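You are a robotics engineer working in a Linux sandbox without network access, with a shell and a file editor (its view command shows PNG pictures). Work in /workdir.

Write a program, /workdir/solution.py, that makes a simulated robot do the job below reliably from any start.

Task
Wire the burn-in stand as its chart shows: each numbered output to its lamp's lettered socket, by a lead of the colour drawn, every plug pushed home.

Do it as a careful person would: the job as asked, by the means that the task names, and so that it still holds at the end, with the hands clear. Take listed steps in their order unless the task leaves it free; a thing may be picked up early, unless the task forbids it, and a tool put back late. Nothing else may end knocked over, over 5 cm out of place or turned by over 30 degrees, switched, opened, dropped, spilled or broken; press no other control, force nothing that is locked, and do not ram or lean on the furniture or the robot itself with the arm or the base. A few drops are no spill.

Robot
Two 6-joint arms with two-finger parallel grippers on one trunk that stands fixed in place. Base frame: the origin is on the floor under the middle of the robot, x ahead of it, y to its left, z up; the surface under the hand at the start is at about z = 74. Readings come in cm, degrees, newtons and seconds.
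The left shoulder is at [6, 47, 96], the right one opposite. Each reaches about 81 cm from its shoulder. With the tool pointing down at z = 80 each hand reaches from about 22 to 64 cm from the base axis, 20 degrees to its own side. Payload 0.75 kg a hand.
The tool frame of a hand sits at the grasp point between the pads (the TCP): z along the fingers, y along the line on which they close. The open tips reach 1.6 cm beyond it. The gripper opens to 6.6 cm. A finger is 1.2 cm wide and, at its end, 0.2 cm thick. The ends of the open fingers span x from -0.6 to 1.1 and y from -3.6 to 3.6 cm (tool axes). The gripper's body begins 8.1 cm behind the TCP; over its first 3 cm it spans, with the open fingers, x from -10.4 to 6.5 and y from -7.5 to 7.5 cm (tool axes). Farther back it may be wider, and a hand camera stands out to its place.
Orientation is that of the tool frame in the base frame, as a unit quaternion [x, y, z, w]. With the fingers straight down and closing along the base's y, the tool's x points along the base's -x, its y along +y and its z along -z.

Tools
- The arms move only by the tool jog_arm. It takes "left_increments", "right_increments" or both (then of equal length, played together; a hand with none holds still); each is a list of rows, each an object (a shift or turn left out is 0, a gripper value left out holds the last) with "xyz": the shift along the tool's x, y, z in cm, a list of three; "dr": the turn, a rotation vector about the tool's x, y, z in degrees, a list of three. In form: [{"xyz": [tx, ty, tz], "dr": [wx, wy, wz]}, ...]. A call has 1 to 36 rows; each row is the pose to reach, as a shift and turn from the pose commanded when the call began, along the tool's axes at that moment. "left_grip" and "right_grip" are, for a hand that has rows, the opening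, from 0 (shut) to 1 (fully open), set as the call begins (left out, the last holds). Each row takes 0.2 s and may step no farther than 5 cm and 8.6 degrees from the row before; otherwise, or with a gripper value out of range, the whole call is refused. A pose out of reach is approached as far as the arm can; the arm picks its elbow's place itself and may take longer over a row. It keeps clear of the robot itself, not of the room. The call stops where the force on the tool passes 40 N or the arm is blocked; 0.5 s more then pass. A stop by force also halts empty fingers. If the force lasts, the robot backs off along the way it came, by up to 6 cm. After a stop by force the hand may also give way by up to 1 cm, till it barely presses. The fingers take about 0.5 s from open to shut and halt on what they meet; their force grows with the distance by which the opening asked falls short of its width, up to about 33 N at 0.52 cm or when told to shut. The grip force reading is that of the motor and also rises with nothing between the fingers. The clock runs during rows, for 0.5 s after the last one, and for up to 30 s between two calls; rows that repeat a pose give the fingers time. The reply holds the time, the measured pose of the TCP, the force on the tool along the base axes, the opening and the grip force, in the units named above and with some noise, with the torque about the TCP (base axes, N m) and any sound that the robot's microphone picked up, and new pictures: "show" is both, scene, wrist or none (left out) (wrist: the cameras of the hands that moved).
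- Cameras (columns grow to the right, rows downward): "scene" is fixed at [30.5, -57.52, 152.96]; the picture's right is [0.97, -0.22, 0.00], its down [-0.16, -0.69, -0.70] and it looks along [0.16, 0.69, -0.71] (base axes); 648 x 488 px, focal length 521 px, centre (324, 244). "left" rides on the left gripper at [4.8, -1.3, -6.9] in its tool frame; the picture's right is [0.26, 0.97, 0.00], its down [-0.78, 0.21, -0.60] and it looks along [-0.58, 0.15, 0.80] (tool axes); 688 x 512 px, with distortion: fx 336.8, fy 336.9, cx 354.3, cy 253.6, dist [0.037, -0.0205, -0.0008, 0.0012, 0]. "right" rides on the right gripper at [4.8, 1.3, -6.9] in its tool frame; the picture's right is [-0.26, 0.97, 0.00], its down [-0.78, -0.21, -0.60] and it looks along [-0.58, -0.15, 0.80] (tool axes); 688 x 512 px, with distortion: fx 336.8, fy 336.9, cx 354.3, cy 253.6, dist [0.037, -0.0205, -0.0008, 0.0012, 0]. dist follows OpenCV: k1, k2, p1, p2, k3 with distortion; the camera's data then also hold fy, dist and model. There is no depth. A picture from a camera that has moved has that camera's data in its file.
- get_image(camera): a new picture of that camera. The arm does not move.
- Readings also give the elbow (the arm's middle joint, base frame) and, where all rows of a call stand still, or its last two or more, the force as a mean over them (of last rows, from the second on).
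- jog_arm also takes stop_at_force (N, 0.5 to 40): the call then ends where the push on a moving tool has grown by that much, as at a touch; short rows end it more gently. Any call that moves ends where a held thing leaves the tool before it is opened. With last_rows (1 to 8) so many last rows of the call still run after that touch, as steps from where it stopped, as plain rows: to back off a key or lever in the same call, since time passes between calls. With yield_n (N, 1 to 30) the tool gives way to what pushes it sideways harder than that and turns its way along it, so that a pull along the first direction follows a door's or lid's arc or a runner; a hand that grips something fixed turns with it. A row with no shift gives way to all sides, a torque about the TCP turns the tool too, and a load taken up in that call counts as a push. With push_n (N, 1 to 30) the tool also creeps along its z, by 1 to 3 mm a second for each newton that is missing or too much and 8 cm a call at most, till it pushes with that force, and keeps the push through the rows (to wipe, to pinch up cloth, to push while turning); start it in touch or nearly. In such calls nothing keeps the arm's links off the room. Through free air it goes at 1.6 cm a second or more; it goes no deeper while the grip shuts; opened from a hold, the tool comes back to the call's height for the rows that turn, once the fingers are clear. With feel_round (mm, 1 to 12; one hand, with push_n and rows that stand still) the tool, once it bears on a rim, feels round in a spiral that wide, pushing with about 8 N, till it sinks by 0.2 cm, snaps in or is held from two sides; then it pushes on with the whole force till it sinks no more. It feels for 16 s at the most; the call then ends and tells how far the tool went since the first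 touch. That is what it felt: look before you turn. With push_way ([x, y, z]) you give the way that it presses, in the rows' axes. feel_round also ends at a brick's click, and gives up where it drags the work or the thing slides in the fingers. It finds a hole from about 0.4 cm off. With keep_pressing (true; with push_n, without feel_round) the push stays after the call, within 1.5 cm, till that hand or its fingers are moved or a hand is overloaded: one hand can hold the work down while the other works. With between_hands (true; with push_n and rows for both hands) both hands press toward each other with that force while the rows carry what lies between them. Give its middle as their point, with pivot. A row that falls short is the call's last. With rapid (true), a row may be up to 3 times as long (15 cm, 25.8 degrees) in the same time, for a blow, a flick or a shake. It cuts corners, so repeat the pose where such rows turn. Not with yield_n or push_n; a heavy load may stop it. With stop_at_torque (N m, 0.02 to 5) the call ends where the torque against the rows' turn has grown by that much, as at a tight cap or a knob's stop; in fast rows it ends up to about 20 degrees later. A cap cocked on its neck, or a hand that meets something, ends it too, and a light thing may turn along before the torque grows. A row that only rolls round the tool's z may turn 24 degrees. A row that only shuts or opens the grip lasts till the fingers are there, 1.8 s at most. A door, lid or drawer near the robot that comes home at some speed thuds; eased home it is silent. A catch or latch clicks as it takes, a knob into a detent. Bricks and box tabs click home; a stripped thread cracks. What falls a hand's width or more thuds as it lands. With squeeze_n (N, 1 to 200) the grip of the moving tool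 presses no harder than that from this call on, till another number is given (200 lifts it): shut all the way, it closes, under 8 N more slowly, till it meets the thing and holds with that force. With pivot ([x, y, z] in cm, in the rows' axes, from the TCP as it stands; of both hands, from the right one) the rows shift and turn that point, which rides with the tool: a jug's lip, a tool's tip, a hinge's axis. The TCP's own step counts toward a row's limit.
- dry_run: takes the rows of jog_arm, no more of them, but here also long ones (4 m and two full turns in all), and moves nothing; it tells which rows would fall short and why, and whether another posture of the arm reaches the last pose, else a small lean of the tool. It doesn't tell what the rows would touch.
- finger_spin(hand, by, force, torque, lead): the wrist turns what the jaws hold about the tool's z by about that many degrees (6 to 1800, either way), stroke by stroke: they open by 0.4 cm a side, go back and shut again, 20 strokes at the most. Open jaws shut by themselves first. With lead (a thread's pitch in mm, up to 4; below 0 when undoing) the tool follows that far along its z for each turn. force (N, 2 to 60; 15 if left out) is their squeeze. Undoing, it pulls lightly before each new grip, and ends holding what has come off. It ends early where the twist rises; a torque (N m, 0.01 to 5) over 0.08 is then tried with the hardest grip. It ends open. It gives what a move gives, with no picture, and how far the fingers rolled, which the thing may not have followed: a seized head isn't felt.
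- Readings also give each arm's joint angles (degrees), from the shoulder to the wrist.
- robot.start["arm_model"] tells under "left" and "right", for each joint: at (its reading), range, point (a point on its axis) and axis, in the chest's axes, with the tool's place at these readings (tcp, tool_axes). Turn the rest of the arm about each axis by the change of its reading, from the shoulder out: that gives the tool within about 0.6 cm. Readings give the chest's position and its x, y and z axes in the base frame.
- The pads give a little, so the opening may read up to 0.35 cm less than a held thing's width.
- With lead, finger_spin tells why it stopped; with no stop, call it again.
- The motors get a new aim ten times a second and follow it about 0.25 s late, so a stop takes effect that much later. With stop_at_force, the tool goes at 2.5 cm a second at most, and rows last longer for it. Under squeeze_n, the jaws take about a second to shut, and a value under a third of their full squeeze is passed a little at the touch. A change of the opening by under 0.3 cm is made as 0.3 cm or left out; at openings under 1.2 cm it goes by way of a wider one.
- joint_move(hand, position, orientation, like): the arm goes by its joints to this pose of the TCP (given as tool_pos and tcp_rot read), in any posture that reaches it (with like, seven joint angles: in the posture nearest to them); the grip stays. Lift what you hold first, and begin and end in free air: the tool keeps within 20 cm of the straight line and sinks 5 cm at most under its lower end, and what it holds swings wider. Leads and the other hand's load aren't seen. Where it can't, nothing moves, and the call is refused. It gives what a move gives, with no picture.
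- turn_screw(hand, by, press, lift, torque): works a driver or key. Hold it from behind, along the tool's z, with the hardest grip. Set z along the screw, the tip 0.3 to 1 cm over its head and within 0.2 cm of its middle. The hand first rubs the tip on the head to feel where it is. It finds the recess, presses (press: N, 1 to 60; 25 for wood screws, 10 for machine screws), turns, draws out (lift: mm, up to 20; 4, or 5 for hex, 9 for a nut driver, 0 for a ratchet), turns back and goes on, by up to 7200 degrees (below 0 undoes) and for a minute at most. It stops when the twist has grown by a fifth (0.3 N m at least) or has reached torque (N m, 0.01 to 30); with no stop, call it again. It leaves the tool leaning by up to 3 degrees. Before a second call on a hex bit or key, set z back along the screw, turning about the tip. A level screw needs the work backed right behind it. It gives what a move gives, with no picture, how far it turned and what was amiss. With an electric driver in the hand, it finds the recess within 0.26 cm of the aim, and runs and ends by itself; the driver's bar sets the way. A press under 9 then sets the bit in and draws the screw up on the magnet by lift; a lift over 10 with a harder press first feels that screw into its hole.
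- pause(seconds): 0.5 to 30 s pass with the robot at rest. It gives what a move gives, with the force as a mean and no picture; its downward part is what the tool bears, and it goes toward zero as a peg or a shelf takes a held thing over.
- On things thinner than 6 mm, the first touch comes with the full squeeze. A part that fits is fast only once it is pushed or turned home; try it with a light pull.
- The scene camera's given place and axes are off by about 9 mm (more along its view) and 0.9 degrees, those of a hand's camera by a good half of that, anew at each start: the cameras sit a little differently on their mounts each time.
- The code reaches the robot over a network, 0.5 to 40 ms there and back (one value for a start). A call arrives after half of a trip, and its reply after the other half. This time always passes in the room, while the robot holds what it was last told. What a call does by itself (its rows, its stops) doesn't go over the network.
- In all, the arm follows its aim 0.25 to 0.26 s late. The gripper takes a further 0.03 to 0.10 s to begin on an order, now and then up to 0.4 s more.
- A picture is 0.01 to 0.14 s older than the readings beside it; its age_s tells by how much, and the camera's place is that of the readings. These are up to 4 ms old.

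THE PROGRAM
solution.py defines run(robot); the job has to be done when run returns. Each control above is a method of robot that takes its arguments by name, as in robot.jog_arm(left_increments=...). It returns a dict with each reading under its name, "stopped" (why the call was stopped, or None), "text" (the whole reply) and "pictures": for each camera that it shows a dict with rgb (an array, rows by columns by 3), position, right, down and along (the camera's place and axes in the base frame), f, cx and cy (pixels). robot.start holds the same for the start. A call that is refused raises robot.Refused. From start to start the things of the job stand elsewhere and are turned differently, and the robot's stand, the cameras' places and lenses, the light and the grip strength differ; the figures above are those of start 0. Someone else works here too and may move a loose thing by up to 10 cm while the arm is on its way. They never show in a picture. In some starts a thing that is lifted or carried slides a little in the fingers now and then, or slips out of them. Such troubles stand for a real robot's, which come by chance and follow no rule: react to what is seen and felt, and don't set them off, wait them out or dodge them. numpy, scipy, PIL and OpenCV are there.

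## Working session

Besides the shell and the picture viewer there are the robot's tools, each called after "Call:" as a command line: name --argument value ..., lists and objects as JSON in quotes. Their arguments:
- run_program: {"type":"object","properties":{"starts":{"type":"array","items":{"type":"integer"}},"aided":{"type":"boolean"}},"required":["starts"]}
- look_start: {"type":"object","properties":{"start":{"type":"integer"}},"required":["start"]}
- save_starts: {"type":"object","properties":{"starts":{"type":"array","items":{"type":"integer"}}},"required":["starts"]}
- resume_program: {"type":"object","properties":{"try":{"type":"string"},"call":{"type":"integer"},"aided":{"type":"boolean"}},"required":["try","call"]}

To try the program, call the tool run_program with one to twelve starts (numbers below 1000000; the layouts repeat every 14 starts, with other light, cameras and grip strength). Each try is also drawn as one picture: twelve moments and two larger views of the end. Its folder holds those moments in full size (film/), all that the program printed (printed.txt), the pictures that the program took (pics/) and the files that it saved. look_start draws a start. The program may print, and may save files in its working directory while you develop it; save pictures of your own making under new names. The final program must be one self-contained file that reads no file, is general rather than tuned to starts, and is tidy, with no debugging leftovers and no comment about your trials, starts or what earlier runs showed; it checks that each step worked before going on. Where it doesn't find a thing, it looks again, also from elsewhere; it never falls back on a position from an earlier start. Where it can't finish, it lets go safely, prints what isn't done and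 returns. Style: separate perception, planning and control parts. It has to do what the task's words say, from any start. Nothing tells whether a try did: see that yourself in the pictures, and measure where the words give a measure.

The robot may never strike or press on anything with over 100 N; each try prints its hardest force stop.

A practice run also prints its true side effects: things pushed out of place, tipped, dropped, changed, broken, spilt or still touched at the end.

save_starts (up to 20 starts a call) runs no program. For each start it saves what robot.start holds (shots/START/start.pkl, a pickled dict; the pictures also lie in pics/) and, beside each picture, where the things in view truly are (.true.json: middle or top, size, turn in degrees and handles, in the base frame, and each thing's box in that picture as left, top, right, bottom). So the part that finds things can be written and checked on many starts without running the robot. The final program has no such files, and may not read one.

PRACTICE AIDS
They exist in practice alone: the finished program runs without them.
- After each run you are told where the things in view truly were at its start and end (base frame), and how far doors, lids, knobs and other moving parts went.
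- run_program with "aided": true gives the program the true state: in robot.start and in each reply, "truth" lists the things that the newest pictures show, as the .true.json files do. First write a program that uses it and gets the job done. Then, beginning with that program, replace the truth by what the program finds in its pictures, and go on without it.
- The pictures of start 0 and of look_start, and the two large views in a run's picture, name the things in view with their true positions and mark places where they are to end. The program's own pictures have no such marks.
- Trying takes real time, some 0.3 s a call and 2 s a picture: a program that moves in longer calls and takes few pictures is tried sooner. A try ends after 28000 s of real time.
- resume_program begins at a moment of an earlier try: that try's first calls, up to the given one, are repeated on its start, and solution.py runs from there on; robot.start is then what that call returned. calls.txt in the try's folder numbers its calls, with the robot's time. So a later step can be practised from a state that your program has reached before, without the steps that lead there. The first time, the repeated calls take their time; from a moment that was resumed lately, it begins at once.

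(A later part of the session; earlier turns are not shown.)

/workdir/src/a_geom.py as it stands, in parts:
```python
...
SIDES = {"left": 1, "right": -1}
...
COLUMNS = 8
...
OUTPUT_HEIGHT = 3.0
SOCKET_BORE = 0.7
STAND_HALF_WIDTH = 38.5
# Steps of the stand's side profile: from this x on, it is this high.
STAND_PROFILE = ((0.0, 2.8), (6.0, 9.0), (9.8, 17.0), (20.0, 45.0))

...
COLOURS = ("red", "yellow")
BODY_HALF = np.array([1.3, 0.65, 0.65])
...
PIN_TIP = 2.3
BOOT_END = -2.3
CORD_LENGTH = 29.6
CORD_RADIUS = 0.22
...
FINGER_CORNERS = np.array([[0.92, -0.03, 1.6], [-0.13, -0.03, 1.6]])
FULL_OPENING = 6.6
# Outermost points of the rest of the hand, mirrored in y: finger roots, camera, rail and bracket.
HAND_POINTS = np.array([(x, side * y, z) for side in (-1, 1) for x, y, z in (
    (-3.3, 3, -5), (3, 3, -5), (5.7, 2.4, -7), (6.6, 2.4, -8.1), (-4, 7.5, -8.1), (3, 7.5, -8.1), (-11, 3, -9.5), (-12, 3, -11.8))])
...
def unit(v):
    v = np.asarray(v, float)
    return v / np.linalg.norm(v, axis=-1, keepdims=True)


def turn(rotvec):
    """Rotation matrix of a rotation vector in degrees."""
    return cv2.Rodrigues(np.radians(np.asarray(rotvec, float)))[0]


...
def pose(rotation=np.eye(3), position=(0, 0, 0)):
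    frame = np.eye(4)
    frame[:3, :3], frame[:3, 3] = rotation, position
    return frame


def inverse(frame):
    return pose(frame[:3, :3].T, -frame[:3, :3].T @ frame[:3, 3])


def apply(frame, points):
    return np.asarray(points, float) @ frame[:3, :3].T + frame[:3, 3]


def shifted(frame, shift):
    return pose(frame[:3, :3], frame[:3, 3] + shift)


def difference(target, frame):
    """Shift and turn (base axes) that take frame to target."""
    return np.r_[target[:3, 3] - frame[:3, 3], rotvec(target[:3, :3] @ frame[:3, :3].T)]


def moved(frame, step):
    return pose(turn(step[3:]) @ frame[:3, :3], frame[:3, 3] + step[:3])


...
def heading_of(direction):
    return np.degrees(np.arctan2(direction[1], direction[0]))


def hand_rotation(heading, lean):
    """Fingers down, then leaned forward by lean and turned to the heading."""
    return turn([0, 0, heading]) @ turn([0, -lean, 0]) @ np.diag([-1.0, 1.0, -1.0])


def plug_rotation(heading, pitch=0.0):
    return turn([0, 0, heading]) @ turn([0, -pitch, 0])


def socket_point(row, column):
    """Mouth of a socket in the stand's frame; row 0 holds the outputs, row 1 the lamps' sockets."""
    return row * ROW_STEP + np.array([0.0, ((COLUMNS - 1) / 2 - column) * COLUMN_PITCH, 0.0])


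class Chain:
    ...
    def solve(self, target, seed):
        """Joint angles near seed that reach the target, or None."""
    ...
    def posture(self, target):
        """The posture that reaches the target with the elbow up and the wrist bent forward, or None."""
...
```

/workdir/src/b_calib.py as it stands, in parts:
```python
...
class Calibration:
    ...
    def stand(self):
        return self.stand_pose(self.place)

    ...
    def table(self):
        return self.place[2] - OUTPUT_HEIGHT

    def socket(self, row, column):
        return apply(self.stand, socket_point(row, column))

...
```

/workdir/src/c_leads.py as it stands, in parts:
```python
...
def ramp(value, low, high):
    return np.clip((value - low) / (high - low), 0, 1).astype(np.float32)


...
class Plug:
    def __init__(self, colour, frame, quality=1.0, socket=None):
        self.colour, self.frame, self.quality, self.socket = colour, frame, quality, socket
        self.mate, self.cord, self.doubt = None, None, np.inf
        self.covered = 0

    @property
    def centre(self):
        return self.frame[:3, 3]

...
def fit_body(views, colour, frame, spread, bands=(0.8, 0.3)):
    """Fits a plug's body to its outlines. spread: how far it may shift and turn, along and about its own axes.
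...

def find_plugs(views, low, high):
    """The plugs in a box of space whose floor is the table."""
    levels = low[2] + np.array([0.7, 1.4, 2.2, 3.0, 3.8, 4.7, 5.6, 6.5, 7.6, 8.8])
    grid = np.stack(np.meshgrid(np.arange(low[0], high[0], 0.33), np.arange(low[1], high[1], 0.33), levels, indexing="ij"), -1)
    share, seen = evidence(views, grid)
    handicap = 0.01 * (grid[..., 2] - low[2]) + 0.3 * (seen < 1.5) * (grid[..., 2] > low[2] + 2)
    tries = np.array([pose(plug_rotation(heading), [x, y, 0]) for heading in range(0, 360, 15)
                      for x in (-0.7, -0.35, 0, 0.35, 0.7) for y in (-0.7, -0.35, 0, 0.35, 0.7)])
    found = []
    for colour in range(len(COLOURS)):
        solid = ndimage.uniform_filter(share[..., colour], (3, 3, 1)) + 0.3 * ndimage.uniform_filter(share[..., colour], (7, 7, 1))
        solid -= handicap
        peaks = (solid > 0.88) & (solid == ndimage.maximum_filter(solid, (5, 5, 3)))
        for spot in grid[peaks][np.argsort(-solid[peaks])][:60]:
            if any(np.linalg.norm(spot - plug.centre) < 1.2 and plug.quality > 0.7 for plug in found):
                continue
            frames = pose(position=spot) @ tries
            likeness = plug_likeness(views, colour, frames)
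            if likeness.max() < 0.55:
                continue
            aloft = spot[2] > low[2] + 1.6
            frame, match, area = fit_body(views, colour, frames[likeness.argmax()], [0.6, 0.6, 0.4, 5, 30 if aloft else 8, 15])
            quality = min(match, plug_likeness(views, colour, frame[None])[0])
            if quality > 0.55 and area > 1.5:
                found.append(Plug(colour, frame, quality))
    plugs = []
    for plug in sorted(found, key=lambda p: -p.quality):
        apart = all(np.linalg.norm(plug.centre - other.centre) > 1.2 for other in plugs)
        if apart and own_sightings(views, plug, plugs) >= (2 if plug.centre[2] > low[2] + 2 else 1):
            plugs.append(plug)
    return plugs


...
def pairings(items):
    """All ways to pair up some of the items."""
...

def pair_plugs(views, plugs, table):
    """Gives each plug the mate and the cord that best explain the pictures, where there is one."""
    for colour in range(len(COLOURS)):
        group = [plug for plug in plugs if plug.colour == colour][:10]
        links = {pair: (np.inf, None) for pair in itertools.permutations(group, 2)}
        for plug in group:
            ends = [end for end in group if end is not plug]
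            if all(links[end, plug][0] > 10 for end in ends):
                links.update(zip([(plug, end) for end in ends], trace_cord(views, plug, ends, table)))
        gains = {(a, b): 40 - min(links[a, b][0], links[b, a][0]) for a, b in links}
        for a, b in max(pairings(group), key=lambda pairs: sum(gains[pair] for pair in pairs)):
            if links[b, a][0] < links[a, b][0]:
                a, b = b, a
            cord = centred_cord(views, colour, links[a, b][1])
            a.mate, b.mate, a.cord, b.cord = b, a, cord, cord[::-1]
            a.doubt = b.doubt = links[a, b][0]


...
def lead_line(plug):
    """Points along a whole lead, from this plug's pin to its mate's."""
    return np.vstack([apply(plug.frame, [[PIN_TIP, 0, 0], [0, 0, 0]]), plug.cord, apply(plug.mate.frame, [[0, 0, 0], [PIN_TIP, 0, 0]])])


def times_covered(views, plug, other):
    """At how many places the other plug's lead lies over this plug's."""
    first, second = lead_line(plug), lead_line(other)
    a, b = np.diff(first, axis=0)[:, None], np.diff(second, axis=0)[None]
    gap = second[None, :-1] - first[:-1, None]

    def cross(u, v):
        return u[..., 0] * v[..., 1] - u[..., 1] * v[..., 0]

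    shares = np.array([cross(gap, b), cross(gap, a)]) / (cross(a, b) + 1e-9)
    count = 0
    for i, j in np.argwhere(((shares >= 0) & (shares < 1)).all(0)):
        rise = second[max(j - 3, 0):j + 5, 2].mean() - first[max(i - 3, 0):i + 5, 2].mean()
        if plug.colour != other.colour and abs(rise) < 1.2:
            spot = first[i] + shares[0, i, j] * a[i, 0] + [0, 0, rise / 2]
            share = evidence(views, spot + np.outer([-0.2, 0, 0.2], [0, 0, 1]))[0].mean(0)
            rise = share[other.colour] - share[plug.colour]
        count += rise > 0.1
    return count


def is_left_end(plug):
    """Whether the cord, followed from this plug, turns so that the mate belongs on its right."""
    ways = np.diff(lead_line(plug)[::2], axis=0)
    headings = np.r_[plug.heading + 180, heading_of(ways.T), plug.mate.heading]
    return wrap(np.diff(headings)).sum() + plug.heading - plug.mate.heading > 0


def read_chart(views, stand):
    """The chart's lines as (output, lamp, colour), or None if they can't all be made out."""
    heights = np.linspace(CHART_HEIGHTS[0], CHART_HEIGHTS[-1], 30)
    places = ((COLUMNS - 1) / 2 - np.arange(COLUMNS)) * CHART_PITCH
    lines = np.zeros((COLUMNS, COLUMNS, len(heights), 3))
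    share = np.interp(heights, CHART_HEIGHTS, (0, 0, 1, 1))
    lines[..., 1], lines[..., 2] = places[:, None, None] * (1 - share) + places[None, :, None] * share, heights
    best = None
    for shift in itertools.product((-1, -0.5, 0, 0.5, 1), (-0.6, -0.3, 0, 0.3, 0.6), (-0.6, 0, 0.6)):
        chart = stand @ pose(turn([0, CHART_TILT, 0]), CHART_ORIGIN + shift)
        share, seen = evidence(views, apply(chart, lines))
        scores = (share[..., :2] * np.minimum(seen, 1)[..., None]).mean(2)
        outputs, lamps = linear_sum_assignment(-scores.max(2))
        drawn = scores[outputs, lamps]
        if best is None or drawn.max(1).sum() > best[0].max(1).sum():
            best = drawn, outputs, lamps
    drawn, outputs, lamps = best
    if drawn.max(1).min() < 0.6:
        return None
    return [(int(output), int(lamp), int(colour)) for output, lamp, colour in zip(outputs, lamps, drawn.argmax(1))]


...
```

View /workdir/tmp/m.png

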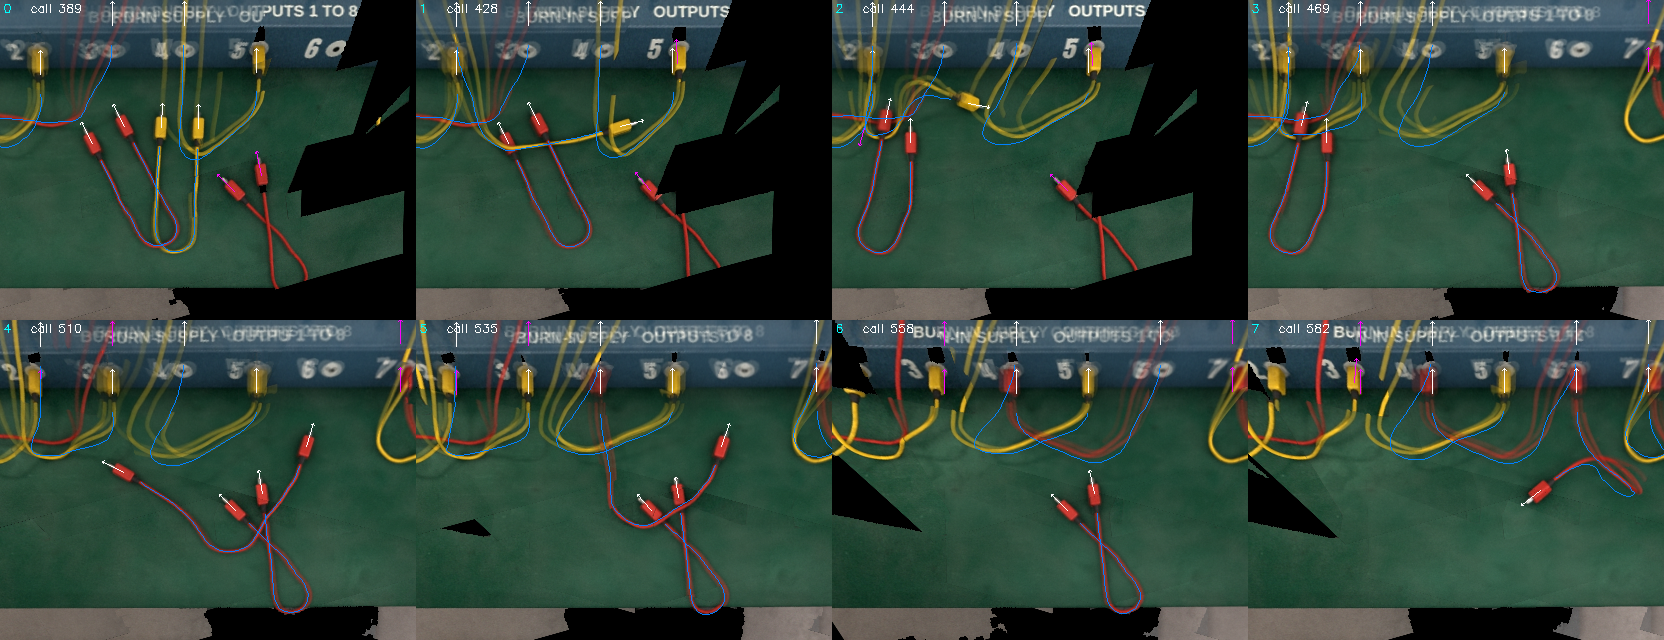

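View /workdir/tmp/m2.png

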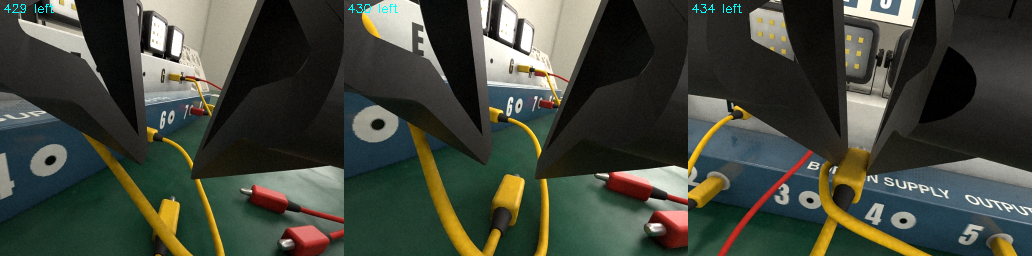

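```bash
cd /workdir && cp -r src old/src_010 && cat > src/d_plan.py <<'E'


# ---------------------------------------------------------------- planning

STAND_OFF = 3.5
CARRY_HEIGHT = 10.5
LEANS = (28, 22, 35, 42, 16, 48)
ROLLS = (0, 12, 22)
# The strip of the table, in the stand's frame, on which leads may be put down.
TABLE_STRIP = (-30.5, -8.0)
# A grip that costs more than this is not worth trying.
HINDERED = 2.6


class Grip:
    """How the fingers take a plug: how far forward, how wide they open, and how much higher than usual."""

    def __init__(self, forward=0.0, opening=2.5, raised=0.0):
        self.forward, self.opening, self.raised = forward, opening, raised
        self.cost = abs(forward) + (2.5 - opening) + 3 * raised

    def hold(self, lean):
        """The tool's pose in the plug's frame; the fingertips end just above the plug's underside."""
        rotation = hand_rotation(0, lean)
        corner = FINGER_CORNERS[0] * [1, 0, 1]
        return pose(rotation, np.array([self.forward - 0.35, 0, 0.2 + self.raised - BODY_HALF[2]]) - rotation @ corner)

    def hindrance(self, balls):
        """How much the balls, given in the plug's frame, are in the way of the fingers as they come down, shut and lift."""
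        x, y, z, radius = balls[:, 0] - self.forward, np.abs(balls[:, 1]), balls[:, 2], balls[:, 3]
        margin = radius + 0.12
        rise = np.max([0 * x, 1.1 * (-0.35 - x - margin), 6 * (x - 0.6 - margin), 3 * (y - self.opening / 2 - 0.2 - margin)], 0)
        depth = z + radius - (0.2 + self.raised - BODY_HALF[2] + rise)
        beside = ramp(depth, -0.05, 0.2) * np.interp(rise, (0.3, 1.5, 6), (1, 0.25, 0)) * (y + margin > BODY_HALF[1])
        overhead = (z > 0.55) * ramp(np.abs(balls[:, 0] - 0.2), 2.7, 2.0) * ramp(y, self.opening / 2 + 0.5, self.opening / 2)
        return np.max(np.maximum(beside, overhead), initial=0)


GRIPS = [Grip(forward, opening, raised) for raised in (0.0, 0.4) for opening in (2.5, 1.95) for forward in (0.0, 0.3, -0.45)]
CORD_GRIP = Grip(opening=2.0, raised=-0.25)


def cord_balls(cord):
    points = ndimage.zoom(cord, (3, 1), order=1) if len(cord) > 1 else np.zeros((0, 3))
    return np.column_stack([points, np.full(len(points), CORD_RADIUS)])


def body_balls(plug):
    return np.column_stack([apply(plug.frame, np.outer([-1.8, -0.7, 0, 0.7, 1.9], [1, 0, 0])), [0.4, 0.7, 0.7, 0.7, 0.25]])


def obstacles(plugs):
    """Balls, each a place and a radius, that cover these plugs and their halves of the cords."""
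    cords = [cord_balls(plug.cord[:len(plug.cord) // 2 + 1]) for plug in plugs if plug.cord is not None]
    return np.vstack([np.zeros((0, 4))] + [body_balls(plug) for plug in plugs] + cords)


def seen_from(frame, balls):
    return np.column_stack([apply(inverse(frame), balls[:, :3]), balls[:, 3]])


def crowding(balls, frame, low, high):
    """How many of the balls reach into a box of a frame."""
    balls = seen_from(frame, balls)
    return ((balls[:, :3] + balls[:, 3:] > low) & (balls[:, :3] - balls[:, 3:] < high)).all(1).sum()


def grip_costs(balls, plug, failures):
    """What each grip on a plug costs. balls: the other leads; failures: places and grips that went wrong."""
    failed = [grip for place, grip in failures if np.linalg.norm(place - plug.centre) < 2.0]
    balls = seen_from(levelled(plug.frame), np.vstack([balls, cord_balls(plug.cord[3:]), body_balls(plug.mate)]))
    return {grip: grip.cost + 4 * grip.hindrance(balls) + 2 * failed.count(grip) + len(failed) for grip in GRIPS}


def finger_gap(hold):
    """How far the fingers stay from the stand's face when a plug that is held like this is home."""
    edge = apply(hold, FINGER_EDGE)
    return BODY_HALF[0] - np.interp([0, FACE_ABOVE_SOCKET], edge[:, 2], edge[:, 0]).max()


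def seated_pose(stand, socket, gap=0.0, roll=0.0):
    """A plug's pose before a socket, with this gap between its body and the stand."""
    return stand @ pose(turn([roll, 0, 0]), socket_point(*socket) - [BODY_HALF[0] + gap, 0, 0])


def pin_miss(stand, socket, frame):
    """Where a plug's pin is, in the stand's axes, from where it is when the plug is home."""
    return apply(inverse(seated_pose(stand, socket)) @ frame, [PIN_TIP, 0, 0]) - [PIN_TIP, 0, 0]


def in_a_socket(stand, frame):
    return any((np.abs(pin_miss(stand, socket, frame)) < [1.5, 0.6, 0.6]).all() for socket in np.ndindex(2, COLUMNS))


def levelled(frame):
    """A plug's pose without its roll, which the fingers undo."""
    return pose(plug_rotation(heading_of(frame[:3, 0]), np.degrees(np.arcsin(frame[2, 0]))), frame[:3, 3])


def at_height(frame, height):
    return shifted(frame, [0, 0, height - frame[2, 3]])


def table_height(stand):
    return stand[2, 3] - OUTPUT_HEIGHT


def hand_clearance(stand, tool):
    """Height of the hand, less its fingers, above the table and the stand."""
    points = apply(inverse(stand) @ tool, HAND_POINTS)
    floor = np.full(len(points), -OUTPUT_HEIGHT)
    for front, height in STAND_PROFILE:
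        floor[(points[:, 0] > front - 0.8) & (np.abs(points[:, 1]) < STAND_HALF_WIDTH + 1)] = height
    return (points[:, 2] - floor).min()


def route_cost(arm, stand, tools):
    """How awkward it is to take the tool straight from pose to pose, and the posture to start in; inf if it can't be done."""
    path = [arm.posture(tools[0])]
    if path[0] is None or arm.posture(tools[-1]) is None:
        return np.inf, None
    for start, end in zip(tools, tools[1:]):
        step = difference(end, start)
        count = int(max(np.linalg.norm(step[:3]) / 4, np.linalg.norm(step[3:]) / 8)) + 1
        for share in np.arange(1, count + 1) / count:
            tool = moved(start, step * share)
            path.append(arm.solve(tool, path[-1]))
            if path[-1] is None or arm.chain.margin(path[-1]) < 7 or path[-1][4] < 6 or path[-1][2] < 20 or hand_clearance(stand, tool) < 1.5:
                return np.inf, None
    path = np.array(path)
    return 0.15 * max(0, 14 - path[:, 4].min()) + 0.2 * max(0, 16 - path[-1, 4]) + 0.08 * max(0, 40 - path[:, 2].min()), path[0]


class Transfer:
    """A way to take a plug somewhere: the arm, its grip and hold, and the plug's last poses."""

    def __init__(self, stand, frame, arm, grip, hold, way, cost, socket=None, roll=0.0):
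        self.stand, self.frame, self.arm, self.grip, self.hold, self.way = stand, frame, arm, grip, hold, way
        self.cost, self.socket, self.roll, self.posture = cost, socket, roll, None

    def approach(self, frame):
        """Tool poses on the way down to a plug with this frame; the last is the grasp, kept off the table."""
        tool = frame @ self.hold
        lowest = apply(tool, FINGER_CORNERS)[:, 2].min()
        grasp = shifted(tool, [0, 0, max(0, table_height(self.stand) + 0.2 + self.grip.raised - lowest)])
        back = unit(grasp[:3, 0] * [1, 1, 0])
        return [shifted(grasp, back * behind + [0, 0, above]) for behind, above in ((2, 13), (1.5, 4.5), (0, 1.7), (0, 0))]

    def carry(self, frame):
        """The plug's poses from this one on: out of its socket if it is in one, up, over the other leads, and down."""
        places = [frame @ pose(position=[-STAND_OFF, 0, 0])] if in_a_socket(self.stand, frame) else []
        start, end = (places or [frame])[0], self.way[0]
        height = table_height(self.stand) + CARRY_HEIGHT
        if np.linalg.norm((end - start)[:2, 3]) < 2.5:
            height = max(start[2, 3], end[2, 3]) + 0.5
        return places + [at_height(start, max(height, start[2, 3] + 0.5)), at_height(end, height)] + self.way

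    def route(self):
        tools, places = self.approach(self.frame), self.carry(self.frame)
        if self.socket is not None:
            places.append(seated_pose(self.stand, self.socket, -0.5, self.roll))
        return tools + [place @ inverse(self.frame) @ tools[-1] for place in places]


class Tow(Transfer):
    """A way to drag a lead over the table by its cord. The frame is that of a plug that would lie where the cord is taken."""

    def carry(self, frame):
        return [shifted(frame, [0, 0, 0.8]), shifted(self.way[0], [0, 0, 0.8]), shifted(self.way[0], [0, 0, 0.4])]


def easiest(transfers):
    """The cheapest of the transfers that its arm can make, or None."""
    best = None
    for transfer in sorted(transfers, key=lambda transfer: transfer.cost):
        if best is not None and best.cost < transfer.cost + 0.2:
            break
        cost, transfer.posture = route_cost(transfer.arm, transfer.stand, transfer.route())
        transfer.cost += cost
        if transfer.cost < (np.inf if best is None else best.cost):
            best = transfer
    return best


def descent_shift(balls, stand, socket):
    """From the stand-off before a socket to the clearest place to come down."""
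    ready = seated_pose(stand, socket, STAND_OFF)
    shifts = [stand[:3, :3] @ [-back, aside, 0] for back in (0, 4) for aside in (0, -3.5, 3.5)]
    return min(shifts, key=lambda shift: np.linalg.norm(shift) + crowding(balls, shifted(ready, shift), [-2.3, -1.2, -0.7], [2.6, 1.2, CARRY_HEIGHT]))


def plan_insertion(arms, stand, frame, costs, socket, descent=np.zeros(3)):
    """The easiest transfer of a plug straight to a socket, or None. costs: what each grip costs."""
    transfers = []
    for lean, roll, arm in itertools.product(LEANS, ROLLS, arms):
        grip = min((grip for grip in costs if finger_gap(grip.hold(lean)) > 0.45), key=costs.get)
        cost, roll = costs[grip] + 0.06 * abs(lean - LEANS[0]) + 0.05 * roll, -SIDES[arm.side] * roll
        ready = seated_pose(stand, socket, STAND_OFF, roll)
        transfers.append(Transfer(stand, frame, arm, grip, grip.hold(lean), [shifted(ready, descent), ready], cost, socket, roll))
    return easiest(transfers)


def resting_places(balls, stand, near, tried):
    """Poses for a plug on the table: first those that are clear, near a point and not among the places tried."""
    places = []
    for x, y in itertools.product(stand[0, 3] + TABLE_STRIP[1] - np.arange(0, 13, 3), near[1] + np.arange(-20, 21, 2.5)):
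        spot = np.array([x, y, table_height(stand) + BODY_HALF[2] + 0.1])
        crowd = crowding(balls, pose(position=spot), [-2.5, -2, -1], [3, 2, CARRY_HEIGHT])
        cost = (0.25 * np.linalg.norm((spot - near)[:2]) + min(0.5 * crowd, 4 + 0.1 * crowd)
                + 3 * sum(np.linalg.norm(spot - old) < 3.5 for old in tried))
        places += [(cost + 0.02 * abs(heading), pose(plug_rotation(heading), spot)) for heading in (0, -30, 30)]
    return sorted(places, key=lambda place: place[0])


def plan_relocation(arms, stand, balls, plug, costs, socket, tried):
    """A transfer of a plug to a place on the table from which it can be taken to its socket, or at least toward it."""
    frame, grip, best = levelled(plug.frame), min(costs, key=costs.get), None
    holds = [(0.04 * abs(lean - LEANS[0]), grip.hold(lean)) for lean in (28, 16, 38, 0)]
    holds += [(1.5, pose(turn([0, 0, 180])) @ grip.hold(lean)) for lean in (0, -16)]
    for place_cost, place in resting_places(balls, stand, seated_pose(stand, socket, 9)[:3, 3], tried)[:150]:
        if best is not None and best[0] < place_cost + 0.6:
            break
        too_far = plug.mate.socket is not None and np.linalg.norm(apply(place, [BOOT_END, 0, 0]) - plug.mate.tail) > CORD_LENGTH - 7
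        if too_far or np.abs(difference(place, frame) / [3, 3, 3, 25, 25, 25]).max() < 1:
            continue
        transfer = easiest([Transfer(stand, frame, arm, grip, hold, [place], cost) for cost, hold in holds for arm in arms])
        if transfer is None:
            continue
        sprung = place @ pose(turn([0, 0, 35 * np.sign(place[1, 3] - plug.mate.centre[1])]))
        onward = [plan_insertion(arms, stand, lying, {grip: grip.cost for grip in GRIPS}, socket) for lying in (place, sprung)]
        cost = place_cost + 0.3 * transfer.cost + sum(6 if way is None else 0.5 * way.cost for way in onward)
        if best is None or cost < best[0]:
            best = cost, transfer
    if best is not None:
        best[1].cost += costs[grip]
        return best[1]
    return None


def towed(plug, index, goal):
    """Where a plug ends when a point of its cord is dragged to a goal, taking the cord for a string."""
    length = 0.9 * CORD_LENGTH * index / (len(plug.cord) - 1)
    length = max(length, np.linalg.norm(plug.tail - plug.cord[index]))
    gap = (plug.tail - goal) * [1, 1, 0]
    if np.linalg.norm(gap) < length + 1:
        return levelled(plug.frame)
    return pose(plug_rotation(heading_of(gap)), goal + unit(gap) * (length - BOOT_END))


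def exposure_cost(balls, frame):
    """Grows with what lies over a plug with this frame and its cord, or beside it."""
    over = crowding(balls, frame, [-9, -1.8, 1.5], [3.2, 1.8, CARRY_HEIGHT])
    beside = crowding(balls, frame, [-1.5, -2, -1], [1.5, 2, 1.5])
    return min(2.0 * over, 8 + 0.1 * over) + min(0.4 * beside, 2.5 + 0.05 * beside)


def plan_tow(arms, stand, balls, plug, tried):
    """A way to drag a lead by its cord so that its loose plugs come to lie in the clear, or None."""
    cord, last, options = plug.cord, len(plug.cord) - 1, []
    ends = [end for end in (plug, plug.mate) if end.socket is None]
    for index in range(3, last - 2, 2):
        spot = cord[index] * [1, 1, 0] + [0, 0, max(cord[index, 2] - 0.4, table_height(stand)) + BODY_HALF[2]]
        frame = pose(plug_rotation(heading_of(cord[index - 1] - cord[index + 1])), spot)
        around = np.vstack([balls, cord_balls(cord[:max(index - 3, 0)]), cord_balls(cord[index + 4:]), body_balls(plug), body_balls(plug.mate)])
        if crowding(around, frame, [-1.0, -1.5, -1], [1.2, 1.5, CARRY_HEIGHT]) or spot[0] > stand[0, 3] - 3 > spot[0] + table_height(stand) - spot[2]:
            continue
        for bearing, distance in itertools.product(range(90, 271, 30), (4, 7, 10, 13)):
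            goal = spot + distance * plug_rotation(bearing)[:, 0]
            goal[2] = table_height(stand) + BODY_HALF[2]
            slack = CORD_LENGTH * (last - index) / last - np.linalg.norm(goal - plug.mate.tail)
            if not TABLE_STRIP[0] < goal[0] - stand[0, 3] < TABLE_STRIP[1] or (plug.mate.socket is not None and slack < 2.5):
                continue
            frames = [towed(end, index if end is plug else last - index, goal) for end in ends]
            cost = (0.12 * distance + 0.015 * abs(bearing - 180) + 0.7 * (spot[2] - goal[2]) + 5 * np.allclose(frames[0], levelled(plug.frame))
                    + sum(exposure_cost(balls, lying) + 0.01 * abs(heading_of(lying[:3, 0])) for lying in frames)
                    + 3 * sum(np.linalg.norm(spot - old) < 2.5 for old in tried))
            options.append((cost, frame, pose(frame[:3, :3], goal)))
    for _, frame, goal in sorted(options, key=lambda option: option[0])[:80]:
        holds = [(0.1 * abs(lean - 8), pose(turn([0, 0, sense])) @ CORD_GRIP.hold(lean)) for sense in (0, 180) for lean in (8, 20, -10)]
        tow = easiest([Tow(stand, frame, arm, CORD_GRIP, hold, [goal], cost) for cost, hold in holds for arm in arms])
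        if tow is not None:
            return tow
    return None


def line_sockets(line):
    return (0, line[0]), (1, line[1])


def assign_leads(stand, lines, leads):
    """Pairs lines of the chart with leads of their colour, so that the leads travel little."""
    pairs = []
    for colour in range(len(COLOURS)):
        own_lines, own_leads = [line for line in lines if line[2] == colour], [lead for lead in leads if lead.colour == colour]
        if own_lines and own_leads:
            wanted = [sum(seated_pose(stand, socket)[1, 3] for socket in line_sockets(line)) for line in own_lines]
            found = [lead.centre[1] + lead.mate.centre[1] for lead in own_leads]
            pairs += [(own_lines[i], own_leads[j]) for i, j in zip(*linear_sum_assignment(np.subtract.outer(wanted, found) ** 2))]
    return pairs


def order_cost(stand, line, lead, lines, leads):
    """How much it would hinder the rest to wire this line now: leads on top go first, and so does all that its cord would cover."""
    low, high = sorted(line[:2])
    cost = 3.0 * min(lead.covered + lead.mate.covered, 2) + 2.5 * sum(low < output < high for output, _, _ in lines) + 0.3 * low
    for other in leads:
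        if other is not lead and not (other.trapped or other.mate.trapped):
            x, y, _ = apply(inverse(stand), [other.centre, other.mate.centre]).T
            cost += 3.0 * ((x > -13) & (y > socket_point(0, high)[1] - 2.5) & (y < socket_point(0, low)[1] + 2.5)).any()
    return cost


def first_choices(stand, line, lead):
    """Either plug of a loose lead may go first, to the socket on its own side, but not across its mate; with the costs."""
    sockets = sorted(line_sockets(line), key=lambda socket: socket[1])
    plugs = sorted((lead, lead.mate), key=lambda plug: -plug.centre[1])
    beyond = [side * (plug.mate.centre[1] - seated_pose(stand, socket)[1, 3]) for side, plug, socket in zip((1, -1), plugs, sockets)]
    return [(socket[0] + np.clip(1.5 * (far + 3), 0, 12), plug, socket) for far, plug, socket in zip(beyond, plugs, sockets)]
E
python3 - <<'E'
import re
p='/workdir/src/a_geom.py'; s=open(p).read()
s=s.replace('''STAND_HALF_WIDTH = 38.5
''','''STAND_HALF_WIDTH = 38.5
FACE_ABOVE_SOCKET = 3.2
''')
s=s.replace('''FULL_OPENING = 6.6
''','''FINGER_EDGE = np.array([[-0.13, 0, 1.6], [-3.3, 0, -5]])
FULL_OPENING = 6.6
GRIPPED_WIDTH = 1.19
''')
open(p,'w').write(s)
p='/workdir/src/c_leads.py'; s=open(p).read()
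s=s.replace('''    def __init__(self, colour, frame, quality=1.0, socket=None):
        self.colour, self.frame, self.quality, self.socket = colour, frame, quality, socket
        self.mate, self.cord, self.doubt = None, None, np.inf
        self.covered = 0
''','''    """A plug as it was seen. A seated one has a socket and a line of the chart; the cord runs from it to its mate."""

    def __init__(self, colour, frame, quality=1.0, socket=None, line=None):
        self.colour, self.frame, self.quality, self.socket, self.line = colour, frame, quality, socket, line
        self.mate, self.cord, self.doubt = None, None, np.inf
        self.covered, self.trapped = 0, False
''')
s=s.replace('''def find_plugs(views, low, high):
    """The plugs in a box of space whose floor is the table."""''','''def find_plugs(views, low, high, known):
    """The plugs in a box of space whose floor is the table, besides the known ones."""''')
s=s.replace('''            if any(np.linalg.norm(spot - plug.centre) < 1.2 and plug.quality > 0.7 for plug in found):''','''            if any(np.linalg.norm(spot - plug.centre) < 1.2 and plug.quality > 0.7 for plug in found + known):''')
s=s.replace('''    plugs = []
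    for plug in sorted(found, key=lambda p: -p.quality):''','''    plugs = list(known)
    for plug in sorted(found, key=lambda p: -p.quality):''')
s=s.replace('''            plugs.append(plug)
    return plugs
''','''            plugs.append(plug)
    return plugs[len(known):]
''')
s=s.replace('''def pair_plugs(views, plugs, table):
    """Gives each plug the mate and the cord that best explain the pictures, where there is one."""
    for colour in range(len(COLOURS)):
        group = [plug for plug in plugs if plug.colour == colour][:10]
''','''def pair_plugs(views, plugs, table, counts):
    """Gives each plug the mate and the cord that best explain the pictures. counts: the plugs there are of each colour."""
    for colour, count in enumerate(counts):
        group = [plug for plug in plugs if plug.colour == colour][:count + 2]
''')
s=s.replace('''        gains = {(a, b): 40 - min(links[a, b][0], links[b, a][0]) for a, b in links}
        for a, b in max(pairings(group), key=lambda pairs: sum(gains[pair] for pair in pairs)):
''','''        worth = 150 if len(group) == count else 40
        gains = {(a, b): worth + 15 * (a.line is not None and a.line == b.line) - min(links[a, b][0], links[b, a][0]) for a, b in links}
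        for a, b in max(pairings(group), key=lambda pairs: sum(sorted(gains[pair] for pair in pairs)[-count // 2:])):
''')
s=s.replace('''    """At how many places the other plug's lead lies over this plug's."""
    first, second = lead_line(plug), lead_line(other)
''','''    """At how many places the other plug's lead lies over this plug's half of its own."""
    first, second = lead_line(plug)[:len(plug.cord) // 2 + 3], lead_line(other)
''')
a=s.index('def is_left_end'); b=s.index('def read_chart')
s=s[:a]+'''def mark_covered(views, plugs):
    """Notes for each loose plug how many loose leads lie over it, and whether one that is plugged in does."""
    leads = [plug for n, plug in enumerate(plugs) if plug.mate in plugs[n:]]
    for plug in plugs:
        for lead in leads if plug.socket is None and plug.mate is not None else ():
            if lead not in (plug, plug.mate) and times_covered(views, plug, lead):
                if lead.socket is None and lead.mate.socket is None:
                    plug.covered += 1
                else:
                    plug.trapped = True


def seated_frame(views, colour, home):
    """The pose of a plug that should be at home in its socket, or None if the pictures show that it isn't."""
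    frame, match, area = fit_body(views, colour, home, [0.5, 0.15, 0.15, 20, 3, 3])
    return frame if area < 2 or (match > 0.5 and abs((inverse(home) @ frame)[0, 3]) < 0.6) else None


'''+s[b:]
open(p,'w').write(s)
E
cat src/b_calib.py
```

```text
# ---------------------------------------------------------------- perception: stand and calibration

def find_dots(rgb):
    """Dark round spots on a light ground: rows of column, row and half-length in pixels."""
    grey = rgb.astype(np.float32).mean(2)
    disc = cv2.getStructuringElement(cv2.MORPH_ELLIPSE, (33, 33))
    ground = cv2.morphologyEx(cv2.GaussianBlur(grey, (0, 0), 0.7), cv2.MORPH_CLOSE, disc)
    dark = (grey < 0.62 * ground) & (ground > 45)
    count, labels, stats, _ = cv2.connectedComponentsWithStats(dark.astype(np.uint8))
    dots = []
    for label in range(1, count):
        x, y, w, h, area = stats[label]
        inside = min(x, y) >= 3 and x + w + 3 <= grey.shape[1] and y + h + 3 <= grey.shape[0]
        if area < 5 or max(w, h) > 40 or not inside:
            continue
        window = np.s_[y - 2:y + h + 2, x - 2:x + w + 2]
        spot = labels[window] == label
        spread = np.linalg.eigvalsh(np.cov(np.nonzero(spot), bias=True) + np.eye(2) / 12)
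        if area < 0.95 * 4 * np.pi * np.sqrt(spread.prod()) or spread[1] > 5 * spread[0]:
            continue
        weight = np.clip(0.85 - grey[window] / ground[window], 0, 1) * ndimage.binary_dilation(spot, np.ones((3, 3)))
        row, column = ndimage.center_of_mass(weight)
        dots.append((x - 2 + column, y - 2 + row, 2 * np.sqrt(spread[1])))
    return np.array(dots).reshape(-1, 3)


def match_dots(camera, dots, points, slack):
    """Pairs points with dots, for a camera whose aim may be off by slack degrees.

    Returns the indices of the points, their pixels and the camera pose that fits them, or None.
    """
    if len(dots) < 3:
        return None
    local = apply(inverse(camera.pose), points)
    expected, seen = unit(local), unit(camera.local_rays(dots[:, :2]))
    bore = 2 * dots[None, :, 2] * local[:, 2:] / camera.matrix[0, 0]
    near = expected @ seen.T > np.cos(np.radians(slack))
    pairs = np.argwhere(near & (np.abs(bore / SOCKET_BORE - 1.1) < 0.4))
    best_score, best = 0.0, []
    for (i, j), (k, m) in itertools.combinations(pairs, 2):
        if i == k or j == m:
            continue
        a, b = expected[[i, k]], seen[[j, m]]
        aim = orthonormal(b.T @ a + np.outer(np.cross(*b), np.cross(*a)))
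        if np.linalg.norm(rotvec(aim)) > slack:
            continue
        miss = np.degrees(np.linalg.norm(expected[pairs[:, 0]] @ aim.T - seen[pairs[:, 1]], axis=1))
        chosen = {pairs[n, 0]: n for n in np.argsort(-miss) if miss[n] < 1.5}
        score = sum(2 - miss[n] for n in chosen.values())
        if score > best_score:
            best_score, best = score, [pairs[n] for n in chosen.values()]
    while len(best) >= 3:
        index, pixels = [i for i, _ in best], dots[[j for _, j in best], :2]

        def residuals(step):
            error = camera.pixels(apply(inverse(moved(camera.pose, step)), points[index])) - pixels
            return np.r_[np.nan_to_num(error.ravel(), nan=99) / 0.08, step[:3] / (0.25 * slack), step[3:] / (0.5 * slack)]

        fit = least_squares(residuals, np.zeros(6), method="lm")
        error = 0.08 * np.linalg.norm(fit.fun[:-6].reshape(-1, 2), axis=1)
        if error.max() < 0.3 and np.abs(fit.fun[-6:]).max() < 2.5:
            return index, pixels, moved(camera.pose, fit.x)
        best.pop(int(error.argmax()))
    return None


def finger_edge(grey, start, end, outward, reach):
    """The straight edge of a dark finger near the line start-end, as a line in homogeneous pixels."""
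    normal = unit([start[1] - end[1], end[0] - start[0]])
    normal = normal * np.sign(normal @ outward)
    offsets = np.arange(-reach, reach + 0.1, 0.25)
    along = np.linspace(0.15, 0.85, 24)[:, None] * (end - start) + start
    grid = along[:, None] + offsets[None, :, None] * normal
    profile = ndimage.map_coordinates(grey, [grid[..., 1], grid[..., 0]], order=1, mode="nearest")
    slope = np.clip(ndimage.gaussian_filter1d(profile, 3, axis=1, order=1), 0, None)
    found = along + offsets[slope.argmax(1), None] * normal
    dx, dy, x, y = cv2.fitLine(found.astype(np.float32), cv2.DIST_L1, 0, 0.01, 0.01).ravel()
    return np.array([-dy, dx, dy * x - dx * y])


def find_finger_corners(cameras, mount, opening):
    """Pixels of the end corners of both open fingers, from pictures with changing backgrounds."""
    grey = np.max([camera.rgb for camera in cameras], 0).astype(np.float32).mean(2)
    camera = cameras[0]
    outlines = []
    for sign in (-1, 1):
        near, far = (FINGER_CORNERS + [0, opening / 2, 0]) * [1, sign, 1]
        outline = np.array([near + [0.8, sign * 1.0, -3.0], near, far, far + [-0.6, 0, -3.0]])
        outlines.append(camera.pixels(apply(inverse(mount), outline)))
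    found = []
    for outline in outlines:
        inner = outline.mean(0)
        normals = []
        for a, b in zip(outline, outline[1:]):
            normal = unit([a[1] - b[1], b[0] - a[0]])
            normals.append(normal * np.sign(normal @ (a - inner)))
        spots = np.concatenate([a + np.linspace(0.1, 0.9, 8)[:, None] * (b - a) for a, b in zip(outline, outline[1:])])
        across = np.repeat(normals, 8, axis=0)
        shifts = np.mgrid[-45:46:1.5, -45:46:1.5].reshape(2, -1).T
        sides = [ndimage.map_coordinates(grey, np.moveaxis((spots + side * across)[None] + shifts[:, None], -1, 0)[::-1],
                                         order=1, mode="nearest") for side in (3, -3)]
        outline = outline + shifts[np.mean(np.log(sides[0] + 5) - np.log(sides[1] + 5), 1).argmax()]
        lines = [finger_edge(grey, a, b, normal, 9) for a, b, normal in zip(outline, outline[1:], normals)]
        for first, second in zip(lines, lines[1:]):
            corner = np.cross(first, second)
            found.append(corner[:2] / corner[2])
    return np.array(found)


class Calibration:
    """The stand's place and each arm's joint and camera offsets, fitted to all sightings of sockets."""

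    ARM_SPREAD = np.r_[1.0, 1.0, 1.0, 3.0, 3.0, 5.0, [0.4] * 3, [0.5] * 3, [0.1] * 3]

    def __init__(self):
        self.place = None
        self.errors = {side: np.zeros(15) for side in SIDES}
        self.sightings = {side: [] for side in SIDES}
        self.fingers = {}
        self.middle = 0.0

    @staticmethod
    def stand_pose(place):
        return pose(turn([0, 0, place[3]]), place[:3])

    @property
    def stand(self):
        return self.stand_pose(self.place)

    @property
    def table(self):
        return self.place[2] - OUTPUT_HEIGHT

    def socket(self, row, column):
        return apply(self.stand, socket_point(row, column))

    def offsets(self, side):
        return self.errors[side][:6]

    @staticmethod
    def true_poses(errors, axes, points, read_poses):
        """True camera poses for a stack of readings."""
        frames = read_poses @ pose(turn(errors[9:12]), errors[6:9])
        for j in reversed(range(6)):
            joint = np.tile(np.eye(4), (len(frames), 1, 1))
            joint[:, :3, :3] = Rotation.from_rotvec(axes[:, j] * errors[j], degrees=True).as_matrix()
            joint[:, :3, 3] = points[:, j] - np.einsum("nij,nj->ni", joint[:, :3, :3], points[:, j])
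            frames = joint @ frames
        return frames

    def aim(self, view):
        """Sets the pose of a hand's picture to the best estimate."""
        view.pose = self.true_poses(self.errors[view.side], view.axes[None], view.points[None], view.read_pose[None])[0]

    def mount(self, view):
        """The true pose of a hand's camera in the tool frame."""
        return self.true_mount(self.errors[view.side], view)

    @staticmethod
    def true_mount(errors, view):
        return shifted(view.read_mount @ pose(turn(errors[9:12]), errors[6:9]), -errors[12:])

    def finger_shift(self, side):
        """Where the fingers' frame lies in the tool frame of the arm's model."""
        return pose(position=self.errors[side][12:])

    def search(self, view, table):
        """First guess of the stand's place, up to whole columns; True if the socket rows were seen."""
        dots = find_dots(view.rgb)
        lattice = np.array([socket_point(row, column) for row in (0, 1) for column in range(-6, COLUMNS + 6)])
        best = None
        for x, y in itertools.product(np.arange(44.0, 62.0, 3.0), np.arange(0.0, COLUMN_PITCH, 3.0)):
            place = np.array([x, y, table + OUTPUT_HEIGHT, 0.0])
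            match = match_dots(view, dots, lattice + place[:3], 12.0)
            if match is None or min(np.bincount(np.array(match[0]) * 2 // len(lattice), minlength=2)) < 2:
                continue
            step = difference(match[2], view.pose)
            rank = (len(match[0]), -np.linalg.norm(step[:3]))
            if best is None or rank > best[0]:
                best = rank, place - np.r_[step[:2], 0, 0]
        if best is not None and best[0][0] >= 5:
            self.place = best[1]
        return self.place is not None

    def add(self, view, slack, spare_columns=0):
        """Takes in the sockets that a picture shows; returns how many."""
        self.aim(view)
        names = [(row, column) for row in (0, 1) for column in range(-spare_columns, COLUMNS + spare_columns)]
        points = np.array([socket_point(*name) for name in names])
        match = match_dots(view, find_dots(view.rgb), apply(self.stand, points), slack)
        if match is None or (slack > 3 and len(match[0]) < 4):
            return 0
        self.sightings[view.side].append((view, np.array(names)[match[0]], match[1]))
        return len(match[0])

    def columns_seen(self):
        return sorted({int(column) for side in SIDES for _, names, _ in self.sightings[side] for _, column in names})

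    def renumber(self, first):
        """Makes the given column the stand's first."""
        self.place[:3] = apply(self.stand, [0, -first * COLUMN_PITCH, 0])
        for side in SIDES:
            for _, names, _ in self.sightings[side]:
                names[:, 1] -= first

    def solve(self):
        data = {}
        for side, sightings in self.sightings.items():
            if sightings:
                views = [view for view, _, _ in sightings]
                data[side] = (views[0], np.array([v.axes for v in views]), np.array([v.points for v in views]),
                              np.array([v.read_pose for v in views]),
                              np.concatenate([[n] * len(s[1]) for n, s in enumerate(sightings)]),
                              np.array([socket_point(*name) for s in sightings for name in s[1]]),
                              np.concatenate([s[2] for s in sightings]))
        start = np.concatenate([self.place] + [self.errors[side] for side in SIDES])

        def residuals(values):
            parts = [(values[:4] - start[:4]) / 5.0]
            for side, errors in zip(SIDES, values[4:].reshape(2, 15)):
                parts.append(errors / self.ARM_SPREAD)
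                if side not in data:
                    continue
                lens, axes, points, read_poses, which, sockets, pixels = data[side]
                frames = self.true_poses(errors, axes, points, read_poses)[which]
                offsets = apply(self.stand_pose(values[:4]), sockets) - frames[:, :3, 3]
                parts.append((lens.pixels(np.einsum("nij,ni->nj", frames[:, :3, :3], offsets)) - pixels).ravel() / 0.6)
                if side in self.fingers:
                    view, corners, seen = self.fingers[side]
                    mount = self.true_mount(errors, view)
                    parts.append((view.pixels(apply(inverse(mount), corners)) - seen).ravel() / 0.8)
            return np.nan_to_num(np.concatenate(parts), nan=99.0)

        fit = least_squares(residuals, start, loss="soft_l1", f_scale=2.0, max_nfev=30)
        self.place = fit.x[:4]
        self.errors = dict(zip(SIDES, fit.x[4:].reshape(2, 15)))
        return fit

    def add_fingers(self, views, opening):
        corners = np.concatenate([(FINGER_CORNERS + [0, opening / 2, 0]) * [1, sign, 1] for sign in (-1, 1)])
        self.fingers[views[0].side] = views[0], corners, find_finger_corners(views, views[0].read_mount, opening)


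class HandView(Camera):
    """A picture of a hand's camera, with the arm's posture when it was taken."""

    def __init__(self, reply, side, chain):
        super().__init__(reply["pictures"][side])
        self.side = side
        self.opening = reply[side + "_width"]
        _, self.axes, self.points = chain.forward(np.array(reply[side + "_joint angles"])[chain.used])
        self.read_mount = inverse(read_tool(reply, side)) @ self.read_pose
        self.maps = colour_maps(self.rgb)


def read_tool(reply, side):
    return pose(Rotation.from_quat(reply[side + "_tcp_rot"]).as_matrix(), reply[side + "_tool_pos"])
```

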